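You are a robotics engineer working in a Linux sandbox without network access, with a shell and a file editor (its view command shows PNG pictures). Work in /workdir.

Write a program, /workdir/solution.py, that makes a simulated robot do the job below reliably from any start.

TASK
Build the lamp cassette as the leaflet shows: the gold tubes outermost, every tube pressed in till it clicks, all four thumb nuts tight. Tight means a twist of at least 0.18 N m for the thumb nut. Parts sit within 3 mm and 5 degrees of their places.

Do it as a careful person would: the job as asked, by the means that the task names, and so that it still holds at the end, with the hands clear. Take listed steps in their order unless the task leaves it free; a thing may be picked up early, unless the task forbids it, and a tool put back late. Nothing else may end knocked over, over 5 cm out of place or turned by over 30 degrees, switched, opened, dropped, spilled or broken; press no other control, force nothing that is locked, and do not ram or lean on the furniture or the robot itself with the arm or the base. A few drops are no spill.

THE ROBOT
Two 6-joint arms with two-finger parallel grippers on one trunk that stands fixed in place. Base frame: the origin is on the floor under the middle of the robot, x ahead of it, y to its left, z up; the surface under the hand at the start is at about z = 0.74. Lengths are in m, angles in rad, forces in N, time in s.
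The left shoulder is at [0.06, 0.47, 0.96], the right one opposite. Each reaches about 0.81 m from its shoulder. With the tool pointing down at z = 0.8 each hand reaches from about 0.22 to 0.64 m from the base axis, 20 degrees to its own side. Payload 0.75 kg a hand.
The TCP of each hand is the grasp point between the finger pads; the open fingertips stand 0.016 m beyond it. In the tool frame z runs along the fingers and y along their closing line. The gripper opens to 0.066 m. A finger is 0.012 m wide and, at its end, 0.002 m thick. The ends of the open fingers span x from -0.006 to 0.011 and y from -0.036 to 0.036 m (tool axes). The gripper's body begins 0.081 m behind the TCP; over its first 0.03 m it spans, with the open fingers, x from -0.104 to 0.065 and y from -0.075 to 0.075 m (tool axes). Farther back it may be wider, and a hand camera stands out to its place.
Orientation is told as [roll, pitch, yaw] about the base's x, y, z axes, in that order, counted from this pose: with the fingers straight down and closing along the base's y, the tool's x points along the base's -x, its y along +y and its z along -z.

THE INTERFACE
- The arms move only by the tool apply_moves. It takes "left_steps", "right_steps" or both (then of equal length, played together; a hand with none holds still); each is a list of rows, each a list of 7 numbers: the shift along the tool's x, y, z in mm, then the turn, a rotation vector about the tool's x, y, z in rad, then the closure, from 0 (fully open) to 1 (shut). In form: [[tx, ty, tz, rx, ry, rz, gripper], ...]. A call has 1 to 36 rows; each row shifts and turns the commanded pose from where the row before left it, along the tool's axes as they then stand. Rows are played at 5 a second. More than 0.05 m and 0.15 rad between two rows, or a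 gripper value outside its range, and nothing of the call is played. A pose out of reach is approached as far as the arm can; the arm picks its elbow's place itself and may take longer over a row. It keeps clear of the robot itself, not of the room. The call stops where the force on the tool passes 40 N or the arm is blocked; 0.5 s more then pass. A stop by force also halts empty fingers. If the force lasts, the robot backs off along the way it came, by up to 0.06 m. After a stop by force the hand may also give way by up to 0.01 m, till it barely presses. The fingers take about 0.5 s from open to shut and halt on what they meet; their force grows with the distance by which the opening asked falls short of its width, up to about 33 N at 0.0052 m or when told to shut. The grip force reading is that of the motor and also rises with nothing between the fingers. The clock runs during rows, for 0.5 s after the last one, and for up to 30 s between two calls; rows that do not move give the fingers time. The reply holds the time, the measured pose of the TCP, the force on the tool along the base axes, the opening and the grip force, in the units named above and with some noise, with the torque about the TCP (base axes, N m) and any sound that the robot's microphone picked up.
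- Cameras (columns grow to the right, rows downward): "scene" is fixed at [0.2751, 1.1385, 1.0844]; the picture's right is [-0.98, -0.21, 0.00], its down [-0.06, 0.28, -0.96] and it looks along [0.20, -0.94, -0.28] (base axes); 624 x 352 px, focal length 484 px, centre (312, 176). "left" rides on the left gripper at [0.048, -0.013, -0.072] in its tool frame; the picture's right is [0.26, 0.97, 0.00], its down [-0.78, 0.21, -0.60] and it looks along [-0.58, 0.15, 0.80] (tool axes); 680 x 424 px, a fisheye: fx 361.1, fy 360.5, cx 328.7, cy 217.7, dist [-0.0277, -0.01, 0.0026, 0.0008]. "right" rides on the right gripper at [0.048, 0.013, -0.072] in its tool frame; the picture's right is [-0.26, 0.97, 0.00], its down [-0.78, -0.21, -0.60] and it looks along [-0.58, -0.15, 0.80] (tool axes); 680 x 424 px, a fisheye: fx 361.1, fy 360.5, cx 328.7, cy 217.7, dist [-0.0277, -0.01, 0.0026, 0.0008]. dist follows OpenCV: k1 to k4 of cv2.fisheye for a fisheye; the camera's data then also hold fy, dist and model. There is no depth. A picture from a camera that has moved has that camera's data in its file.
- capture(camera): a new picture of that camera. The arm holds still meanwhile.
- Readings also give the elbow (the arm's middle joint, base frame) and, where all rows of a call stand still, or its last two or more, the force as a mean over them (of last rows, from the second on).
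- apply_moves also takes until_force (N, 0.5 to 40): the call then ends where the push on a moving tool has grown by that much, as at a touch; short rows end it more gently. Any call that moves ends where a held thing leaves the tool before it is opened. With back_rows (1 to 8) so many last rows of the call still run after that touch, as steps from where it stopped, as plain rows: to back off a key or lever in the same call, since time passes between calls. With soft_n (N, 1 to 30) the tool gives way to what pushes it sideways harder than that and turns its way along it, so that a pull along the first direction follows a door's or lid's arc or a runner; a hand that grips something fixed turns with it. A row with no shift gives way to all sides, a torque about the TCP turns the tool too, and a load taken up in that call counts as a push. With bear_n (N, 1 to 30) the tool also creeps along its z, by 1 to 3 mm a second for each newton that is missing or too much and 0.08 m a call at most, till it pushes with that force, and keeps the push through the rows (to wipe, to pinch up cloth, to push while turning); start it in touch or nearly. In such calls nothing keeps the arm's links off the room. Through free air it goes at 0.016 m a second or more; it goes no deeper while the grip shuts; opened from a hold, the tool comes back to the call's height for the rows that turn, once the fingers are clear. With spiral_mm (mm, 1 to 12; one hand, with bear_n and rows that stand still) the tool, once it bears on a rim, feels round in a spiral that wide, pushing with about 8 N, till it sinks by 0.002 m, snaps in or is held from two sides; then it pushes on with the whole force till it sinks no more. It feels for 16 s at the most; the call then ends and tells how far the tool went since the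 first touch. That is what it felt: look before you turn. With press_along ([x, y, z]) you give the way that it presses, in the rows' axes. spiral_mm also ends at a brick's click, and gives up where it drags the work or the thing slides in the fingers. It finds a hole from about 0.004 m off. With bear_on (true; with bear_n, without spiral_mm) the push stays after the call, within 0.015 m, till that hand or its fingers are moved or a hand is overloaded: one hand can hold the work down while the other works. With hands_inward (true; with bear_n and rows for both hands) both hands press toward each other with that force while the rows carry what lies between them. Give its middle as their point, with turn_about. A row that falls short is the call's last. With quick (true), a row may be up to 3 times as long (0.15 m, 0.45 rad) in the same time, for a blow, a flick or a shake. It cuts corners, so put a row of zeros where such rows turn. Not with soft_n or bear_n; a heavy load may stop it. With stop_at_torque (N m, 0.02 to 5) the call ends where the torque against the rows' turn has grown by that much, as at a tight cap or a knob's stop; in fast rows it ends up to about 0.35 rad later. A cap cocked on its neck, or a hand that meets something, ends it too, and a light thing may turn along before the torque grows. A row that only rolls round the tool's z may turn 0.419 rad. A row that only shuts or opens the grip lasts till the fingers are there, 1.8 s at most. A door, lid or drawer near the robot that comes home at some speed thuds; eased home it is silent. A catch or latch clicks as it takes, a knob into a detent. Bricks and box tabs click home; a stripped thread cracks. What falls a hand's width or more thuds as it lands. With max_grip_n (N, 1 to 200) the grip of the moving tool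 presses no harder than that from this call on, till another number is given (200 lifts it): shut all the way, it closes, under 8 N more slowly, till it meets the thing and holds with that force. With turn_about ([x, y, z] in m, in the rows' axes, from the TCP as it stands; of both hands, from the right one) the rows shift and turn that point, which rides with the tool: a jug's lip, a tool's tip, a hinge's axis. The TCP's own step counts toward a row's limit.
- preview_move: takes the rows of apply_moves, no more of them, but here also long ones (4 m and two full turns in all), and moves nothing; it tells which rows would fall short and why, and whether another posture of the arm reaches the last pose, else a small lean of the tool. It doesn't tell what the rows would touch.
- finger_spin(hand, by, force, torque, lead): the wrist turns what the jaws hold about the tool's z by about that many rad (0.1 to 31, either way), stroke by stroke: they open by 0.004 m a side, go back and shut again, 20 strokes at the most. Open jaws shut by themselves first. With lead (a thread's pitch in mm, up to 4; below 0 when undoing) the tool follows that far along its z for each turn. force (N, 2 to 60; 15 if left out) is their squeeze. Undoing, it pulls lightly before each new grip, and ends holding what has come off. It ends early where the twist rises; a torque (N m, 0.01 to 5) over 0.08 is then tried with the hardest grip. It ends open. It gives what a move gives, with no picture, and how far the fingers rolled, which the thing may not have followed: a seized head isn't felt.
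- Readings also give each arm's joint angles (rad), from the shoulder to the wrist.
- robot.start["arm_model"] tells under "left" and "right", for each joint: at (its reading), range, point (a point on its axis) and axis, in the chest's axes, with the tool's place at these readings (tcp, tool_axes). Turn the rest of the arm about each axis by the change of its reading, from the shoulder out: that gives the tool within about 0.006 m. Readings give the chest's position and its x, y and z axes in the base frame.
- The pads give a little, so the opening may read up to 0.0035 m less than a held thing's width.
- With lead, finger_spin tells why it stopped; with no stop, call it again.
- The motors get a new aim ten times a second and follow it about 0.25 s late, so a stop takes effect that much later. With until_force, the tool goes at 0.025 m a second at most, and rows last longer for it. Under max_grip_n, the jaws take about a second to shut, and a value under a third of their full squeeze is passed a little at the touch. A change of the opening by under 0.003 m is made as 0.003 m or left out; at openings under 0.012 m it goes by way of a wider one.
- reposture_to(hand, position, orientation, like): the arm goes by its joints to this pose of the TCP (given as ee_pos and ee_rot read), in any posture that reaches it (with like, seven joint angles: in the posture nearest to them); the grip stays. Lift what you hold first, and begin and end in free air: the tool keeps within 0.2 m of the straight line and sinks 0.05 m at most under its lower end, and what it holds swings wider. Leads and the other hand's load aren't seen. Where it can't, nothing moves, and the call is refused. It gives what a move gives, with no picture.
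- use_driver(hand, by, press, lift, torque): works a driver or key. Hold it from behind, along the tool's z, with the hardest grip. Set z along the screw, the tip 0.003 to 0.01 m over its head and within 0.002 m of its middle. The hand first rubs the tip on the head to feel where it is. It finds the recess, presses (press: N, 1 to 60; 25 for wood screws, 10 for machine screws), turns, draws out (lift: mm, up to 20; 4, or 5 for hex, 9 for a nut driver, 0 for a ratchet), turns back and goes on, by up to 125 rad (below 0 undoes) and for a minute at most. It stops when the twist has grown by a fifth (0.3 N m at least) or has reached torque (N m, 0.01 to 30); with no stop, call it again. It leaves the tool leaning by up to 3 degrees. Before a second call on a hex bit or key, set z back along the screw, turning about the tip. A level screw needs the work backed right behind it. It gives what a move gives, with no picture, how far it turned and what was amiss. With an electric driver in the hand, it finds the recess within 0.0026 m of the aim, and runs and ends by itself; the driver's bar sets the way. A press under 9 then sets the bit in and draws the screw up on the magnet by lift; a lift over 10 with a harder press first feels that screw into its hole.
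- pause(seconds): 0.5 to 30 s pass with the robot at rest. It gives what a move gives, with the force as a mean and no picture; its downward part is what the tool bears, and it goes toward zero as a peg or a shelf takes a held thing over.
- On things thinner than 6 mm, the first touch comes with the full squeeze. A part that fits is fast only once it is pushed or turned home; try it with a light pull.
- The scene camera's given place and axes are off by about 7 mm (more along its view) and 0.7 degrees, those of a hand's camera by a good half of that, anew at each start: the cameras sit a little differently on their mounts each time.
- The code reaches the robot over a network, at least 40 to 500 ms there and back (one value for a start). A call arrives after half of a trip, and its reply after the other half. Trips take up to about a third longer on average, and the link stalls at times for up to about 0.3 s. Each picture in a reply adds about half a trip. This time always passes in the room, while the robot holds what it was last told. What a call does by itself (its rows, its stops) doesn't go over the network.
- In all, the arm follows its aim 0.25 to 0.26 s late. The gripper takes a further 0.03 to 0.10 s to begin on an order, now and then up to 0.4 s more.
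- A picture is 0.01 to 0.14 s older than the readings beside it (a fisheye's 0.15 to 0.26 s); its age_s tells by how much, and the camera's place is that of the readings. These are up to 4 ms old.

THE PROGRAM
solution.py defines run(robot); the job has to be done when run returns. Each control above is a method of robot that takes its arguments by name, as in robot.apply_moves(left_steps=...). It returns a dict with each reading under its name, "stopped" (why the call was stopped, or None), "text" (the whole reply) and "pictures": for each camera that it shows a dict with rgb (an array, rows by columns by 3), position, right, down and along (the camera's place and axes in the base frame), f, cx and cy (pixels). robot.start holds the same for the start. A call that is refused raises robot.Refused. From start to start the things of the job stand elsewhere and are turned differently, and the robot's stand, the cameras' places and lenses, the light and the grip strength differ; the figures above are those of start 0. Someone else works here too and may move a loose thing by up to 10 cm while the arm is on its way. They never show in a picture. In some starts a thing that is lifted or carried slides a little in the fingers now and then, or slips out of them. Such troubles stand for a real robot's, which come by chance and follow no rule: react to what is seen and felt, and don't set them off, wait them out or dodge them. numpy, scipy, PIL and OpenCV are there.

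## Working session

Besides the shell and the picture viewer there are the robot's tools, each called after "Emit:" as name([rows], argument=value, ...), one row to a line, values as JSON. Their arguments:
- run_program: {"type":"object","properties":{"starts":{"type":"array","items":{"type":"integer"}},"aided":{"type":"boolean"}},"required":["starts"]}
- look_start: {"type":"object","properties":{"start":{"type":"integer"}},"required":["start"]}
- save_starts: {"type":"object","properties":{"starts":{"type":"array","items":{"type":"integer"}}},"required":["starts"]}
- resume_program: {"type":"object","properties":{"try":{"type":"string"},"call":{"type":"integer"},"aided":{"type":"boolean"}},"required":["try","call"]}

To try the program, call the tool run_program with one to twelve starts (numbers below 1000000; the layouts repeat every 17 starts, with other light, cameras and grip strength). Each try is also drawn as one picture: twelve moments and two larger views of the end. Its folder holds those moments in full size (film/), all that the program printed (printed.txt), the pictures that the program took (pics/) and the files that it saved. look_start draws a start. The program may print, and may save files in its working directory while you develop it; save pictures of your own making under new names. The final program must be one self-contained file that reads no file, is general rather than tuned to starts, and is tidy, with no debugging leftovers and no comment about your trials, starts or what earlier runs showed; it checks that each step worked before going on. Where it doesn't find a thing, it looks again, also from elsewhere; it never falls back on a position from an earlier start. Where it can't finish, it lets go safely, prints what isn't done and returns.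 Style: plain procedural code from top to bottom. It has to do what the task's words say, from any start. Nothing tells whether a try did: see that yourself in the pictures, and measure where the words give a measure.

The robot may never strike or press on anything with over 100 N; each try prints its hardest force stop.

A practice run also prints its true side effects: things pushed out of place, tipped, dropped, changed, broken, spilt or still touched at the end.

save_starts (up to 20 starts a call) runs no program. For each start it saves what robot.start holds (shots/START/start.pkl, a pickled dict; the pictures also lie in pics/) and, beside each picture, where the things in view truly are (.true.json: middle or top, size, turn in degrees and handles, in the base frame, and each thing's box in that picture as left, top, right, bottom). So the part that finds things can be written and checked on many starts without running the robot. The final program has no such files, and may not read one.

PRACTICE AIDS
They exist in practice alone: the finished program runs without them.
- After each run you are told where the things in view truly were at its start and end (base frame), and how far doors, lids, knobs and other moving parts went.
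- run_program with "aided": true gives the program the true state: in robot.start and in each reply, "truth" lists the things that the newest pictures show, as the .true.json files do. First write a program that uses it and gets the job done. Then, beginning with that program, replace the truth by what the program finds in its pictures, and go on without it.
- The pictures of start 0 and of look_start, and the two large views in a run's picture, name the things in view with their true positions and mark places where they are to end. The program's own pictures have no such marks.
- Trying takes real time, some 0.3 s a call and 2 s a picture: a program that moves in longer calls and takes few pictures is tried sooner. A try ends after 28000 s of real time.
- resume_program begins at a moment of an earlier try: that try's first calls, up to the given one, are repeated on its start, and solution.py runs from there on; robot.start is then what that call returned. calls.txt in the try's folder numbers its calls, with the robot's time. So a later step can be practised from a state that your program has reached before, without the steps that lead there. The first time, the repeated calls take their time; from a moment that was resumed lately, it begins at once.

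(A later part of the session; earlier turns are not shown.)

View /workdir/v/a.png

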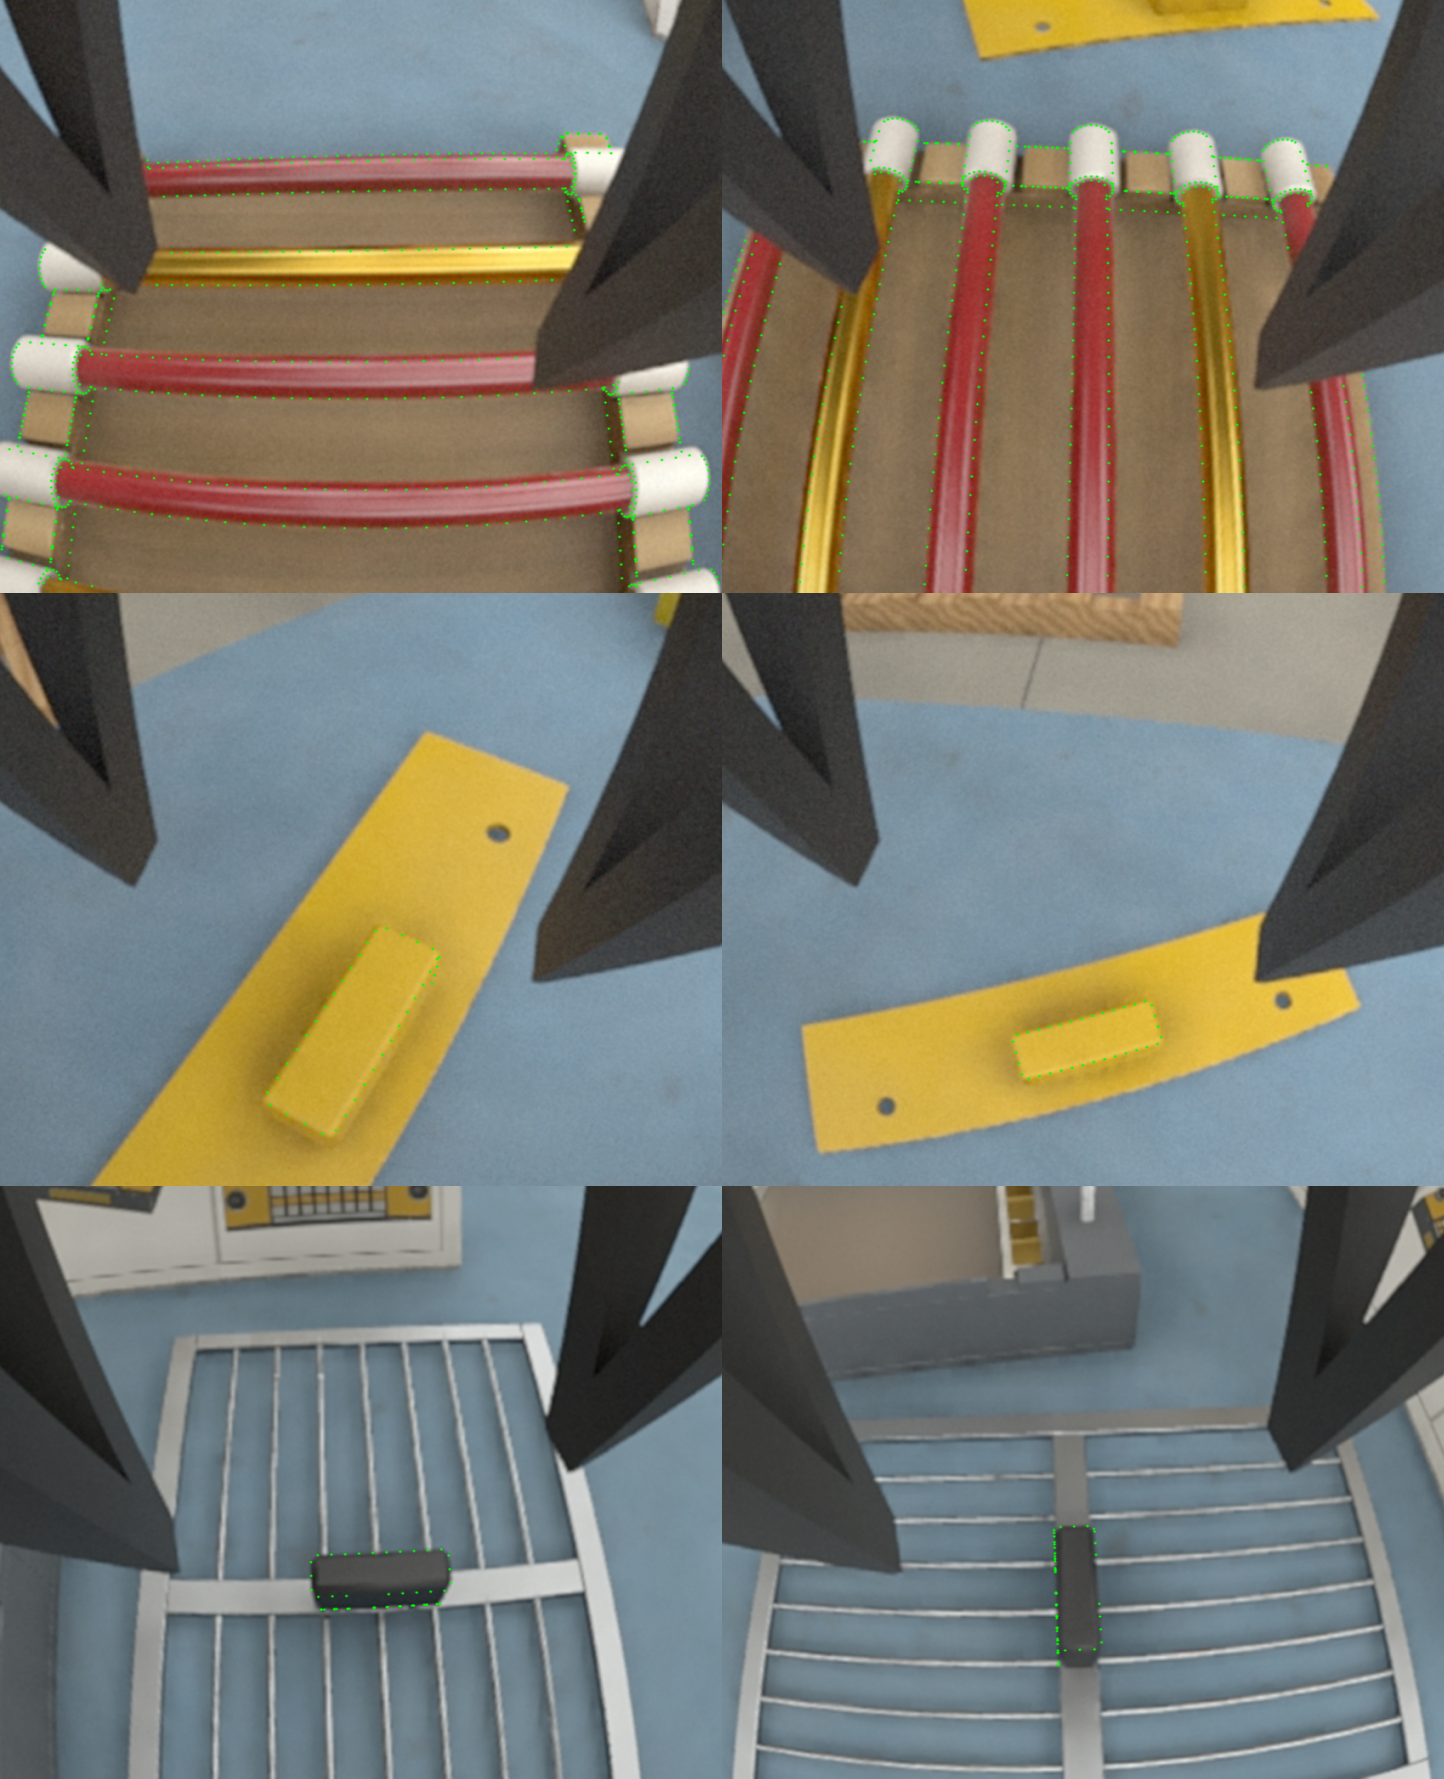

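```bash
cd /workdir; ls; ls dev; wc -l dev/*.py; cat dev/kin.py; cat dev/lib1.py | sed -n '1,400p'
```

```text
d
dev
lay.py
pics
runs
shots
solution.py
start0
v
ba0.py
ba1.py
ba2.py
ba3.py
ba4.py
ba5.py
cam.py
crop.py
em.py
ex.py
fit.py
kin.py
lib0.py
lib1.py
sheet.py
t1.py
t2.py
t3.py
t4.py
   29 dev/ba0.py
   26 dev/ba1.py
   28 dev/ba2.py
   54 dev/ba3.py
   14 dev/ba4.py
   46 dev/ba5.py
   27 dev/cam.py
   18 dev/crop.py
   16 dev/em.py
   10 dev/ex.py
  150 dev/fit.py
   35 dev/kin.py
   41 dev/lib0.py
   92 dev/lib1.py
   14 dev/sheet.py
   15 dev/t1.py
   17 dev/t2.py
   23 dev/t3.py
   20 dev/t4.py
  675 total
import numpy as np
from scipy.spatial.transform import Rotation as Rot
R0=np.diag([-1.,1,-1])
def rv2R(v): 
    import cv2
    return cv2.Rodrigues(np.asarray(v,float))[0]
def R2rv(R): return Rot.from_matrix(R).as_rotvec()
def rpy2R(r): return Rot.from_euler('xyz',r).as_matrix()@R0
def R2rpy(R): return Rot.from_matrix(R@R0).as_euler('xyz')
J6=[0,1,3,4,5,6]
def make_arm(start,h):
    m=start['arm_model'][h]; c=np.array([0,0,0.96])
    ax=np.array(m['axis'])[J6]; ax/=np.linalg.norm(ax,axis=1)[:,None]
    U,_,V=np.linalg.svd(np.array(m['tool_axes']).T)
    return dict(at=np.array(m['at'])[J6],pt=np.array(m['point'])[J6]+c,ax=ax,p=np.array(m['tcp'])+c,R=U@V,rng=np.array(m['range'])[J6])
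def fk(A,q,full=False):
    R=np.eye(3);t=np.zeros(3);P=[];W=[]
    for i in range(6):
        P.append(R@A['pt'][i]+t);W.append(R@A['ax'][i])
        Ri=rv2R(A['ax'][i]*(q[i]-A['at'][i]))
        t=t+R@(A['pt'][i]-Ri@A['pt'][i]);R=R@Ri
    p=R@A['p']+t;R=R@A['R']
    if not full: return p,R
    P=np.array(P);W=np.array(W)
    return p,R,np.vstack([np.cross(W,p-P).T,W.T]),P,W
def ik(A,p,R,q,n=40):
    q=np.array(q,float)
    for i in range(n):
        p1,R1,J,_,_=fk(A,q,True)
        e=np.r_[p-p1,0.2*R2rv(R@R1.T)];J[3:]*=0.2
        if np.linalg.norm(e)<1e-6: break
        d=J.T@np.linalg.solve(J@J.T+1e-6*np.eye(6),e)
        d*=min(1,0.3/np.abs(d).max())
        q=np.clip(q+d,A['rng'][:,0],A['rng'][:,1])
    return q,np.linalg.norm(e)
import numpy as np
from scipy.spatial.transform import Rotation as Rot
R0=np.diag([-1.,1,-1])
def rv2R(v): 
    import cv2
    return cv2.Rodrigues(np.asarray(v,float))[0]
def R2rv(R): return Rot.from_matrix(R).as_rotvec()
def rpy2R(r): return Rot.from_euler('xyz',r).as_matrix()@R0
def R2rpy(R): return Rot.from_matrix(R@R0).as_euler('xyz')
J6=[0,1,3,4,5,6]
def make_arm(start,h):
    m=start['arm_model'][h]; c=np.array([0,0,0.96])
    ax=np.array(m['axis'])[J6]; ax/=np.linalg.norm(ax,axis=1)[:,None]
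    U,_,V=np.linalg.svd(np.array(m['tool_axes']).T)
    return dict(at=np.array(m['at'])[J6],pt=np.array(m['point'])[J6]+c,ax=ax,p=np.array(m['tcp'])+c,R=U@V,rng=np.array(m['range'])[J6])
def fk(A,q,full=False):
    R=np.eye(3);t=np.zeros(3);P=[];W=[]
    for i in range(6):
        P.append(R@A['pt'][i]+t);W.append(R@A['ax'][i])
        Ri=rv2R(A['ax'][i]*(q[i]-A['at'][i]))
        t=t+R@(A['pt'][i]-Ri@A['pt'][i]);R=R@Ri
    p=R@A['p']+t;R=R@A['R']
    if not full: return p,R
    P=np.array(P);W=np.array(W)
    return p,R,np.vstack([np.cross(W,p-P).T,W.T]),P,W
def ik(A,p,R,q,n=40):
    q=np.array(q,float)
    for i in range(n):
        p1,R1,J,_,_=fk(A,q,True)
        e=np.r_[p-p1,0.2*R2rv(R@R1.T)];J[3:]*=0.2
        if np.linalg.norm(e)<1e-6: break
        d=J.T@np.linalg.solve(J@J.T+1e-6*np.eye(6),e)
        d*=min(1,0.3/np.abs(d).max())
        q=np.clip(q+d,A['rng'][:,0],A['rng'][:,1])
    return q,np.linalg.norm(e)
import cv2,pickle,time
np.set_printoptions(precision=4,suppress=True,linewidth=160)
S={}
LOG=[]
def note(r,tag=''):
    S['r']=r
    LOG.append((tag,r,{h:[np.copy(x) for x in S[h]] for h in('left','right') if h in S}))
    return r
def pose(h):
    r=S['r']; return np.array(r[h+'_ee_pos']),rpy2R(r[h+'_ee_rot'])
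def joints(h): return np.array(S['r'][h+'_joint angles'])[J6]
def init(robot):
    S['robot']=robot; S['r']=robot.start
    for h in('left','right'):
        S[h]=list(pose(h))+[0.0]
        if 'arm_model' in robot.start: S['A'+h]=make_arm(robot.start,h)
    note(robot.start,'start')
def rows_to(h,p,R,g=None,step=0.03,turn=0.12):
    p0,R_0,g0=S[h]
    g=g0 if g is None else g
    rv=R2rv(R_0.T@R)
    n=int(max(1,np.ceil(np.linalg.norm(p-p0)/step),np.ceil(np.linalg.norm(rv)/turn)))
    rows=[];Rc=R_0;q=joints(h);ok=True
    for i in range(n):
        d=Rc.T@(p-p0)/n*1000
        rows.append([*map(float,d),*map(float,rv/n),float(g)])
        Rc=Rc@rv2R(rv/n)
        q,e=ik(S['A'+h],p0+(p-p0)*(i+1)/n,Rc,q)
        if e>1e-3 or q[2]<0.4: ok=False
    if not ok: return None
    S[h]=[p.copy(),R.copy(),g]
    return rows
def go(h,p,rpy,g=None,tag='',still=0,**k):
    R=rpy2R(rpy) if np.ndim(rpy)==1 else rpy
    p=np.array(p,float)
    rows=rows_to(h,p,R,g,**{a:k.pop(a) for a in('step','turn') if a in k})
    if rows is None:
        print(tag,'UNREACHABLE',p,R2rpy(R)); return None
    rows+=[[0,0,0,0,0,0,rows[-1][6]]]*still
    for i in range(0,len(rows),36):
        r=note(S['robot'].apply_moves(**{h+'_steps':rows[i:i+36]},**k),tag)
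    pm,Rm=pose(h)
    print(tag,'t',r['time'],'cmd',np.round(p,4),'err',np.round((pm-p)*1000,1),np.round(np.degrees(R2rv(Rm@R.T)),2),'F',r[h+'_ft_force'],'w',r[h+'_grip_width'],r['stopped'],extra(r))
    return r
def extra(r):
    return [l for l in r['text'].split('\n') if not l.startswith(('time','left_','right_','chest','left joints allow','right joints allow'))]
def cap(c,tag=''):
    r=S['robot'].capture(camera=c); LOG.append((tag,r,{h:[np.copy(x) for x in S[h]] for h in('left','right')})); return r
def dump(n='log.pkl'):
    pickle.dump(LOG,open(n,'wb'))
def look(h,pt,dist,yaw,pitch,roll=0,tag='',zmin=0.83):
    """Put the point at the given distance on the camera's ray a little above the fingertips."""
    R=rpy2R([roll,pitch,yaw]); s=-1 if h=='left' else 1
    c=np.array([0.048,0.013*s,-0.072]); d=np.array([-0.33,-0.09*s,0.94])
    p=np.array(pt)-R@(c+d*dist)
    if p[2]<zmin: print('low',p); return
    if go(h,p,R,tag=tag,still=2): cap(h,tag)
```

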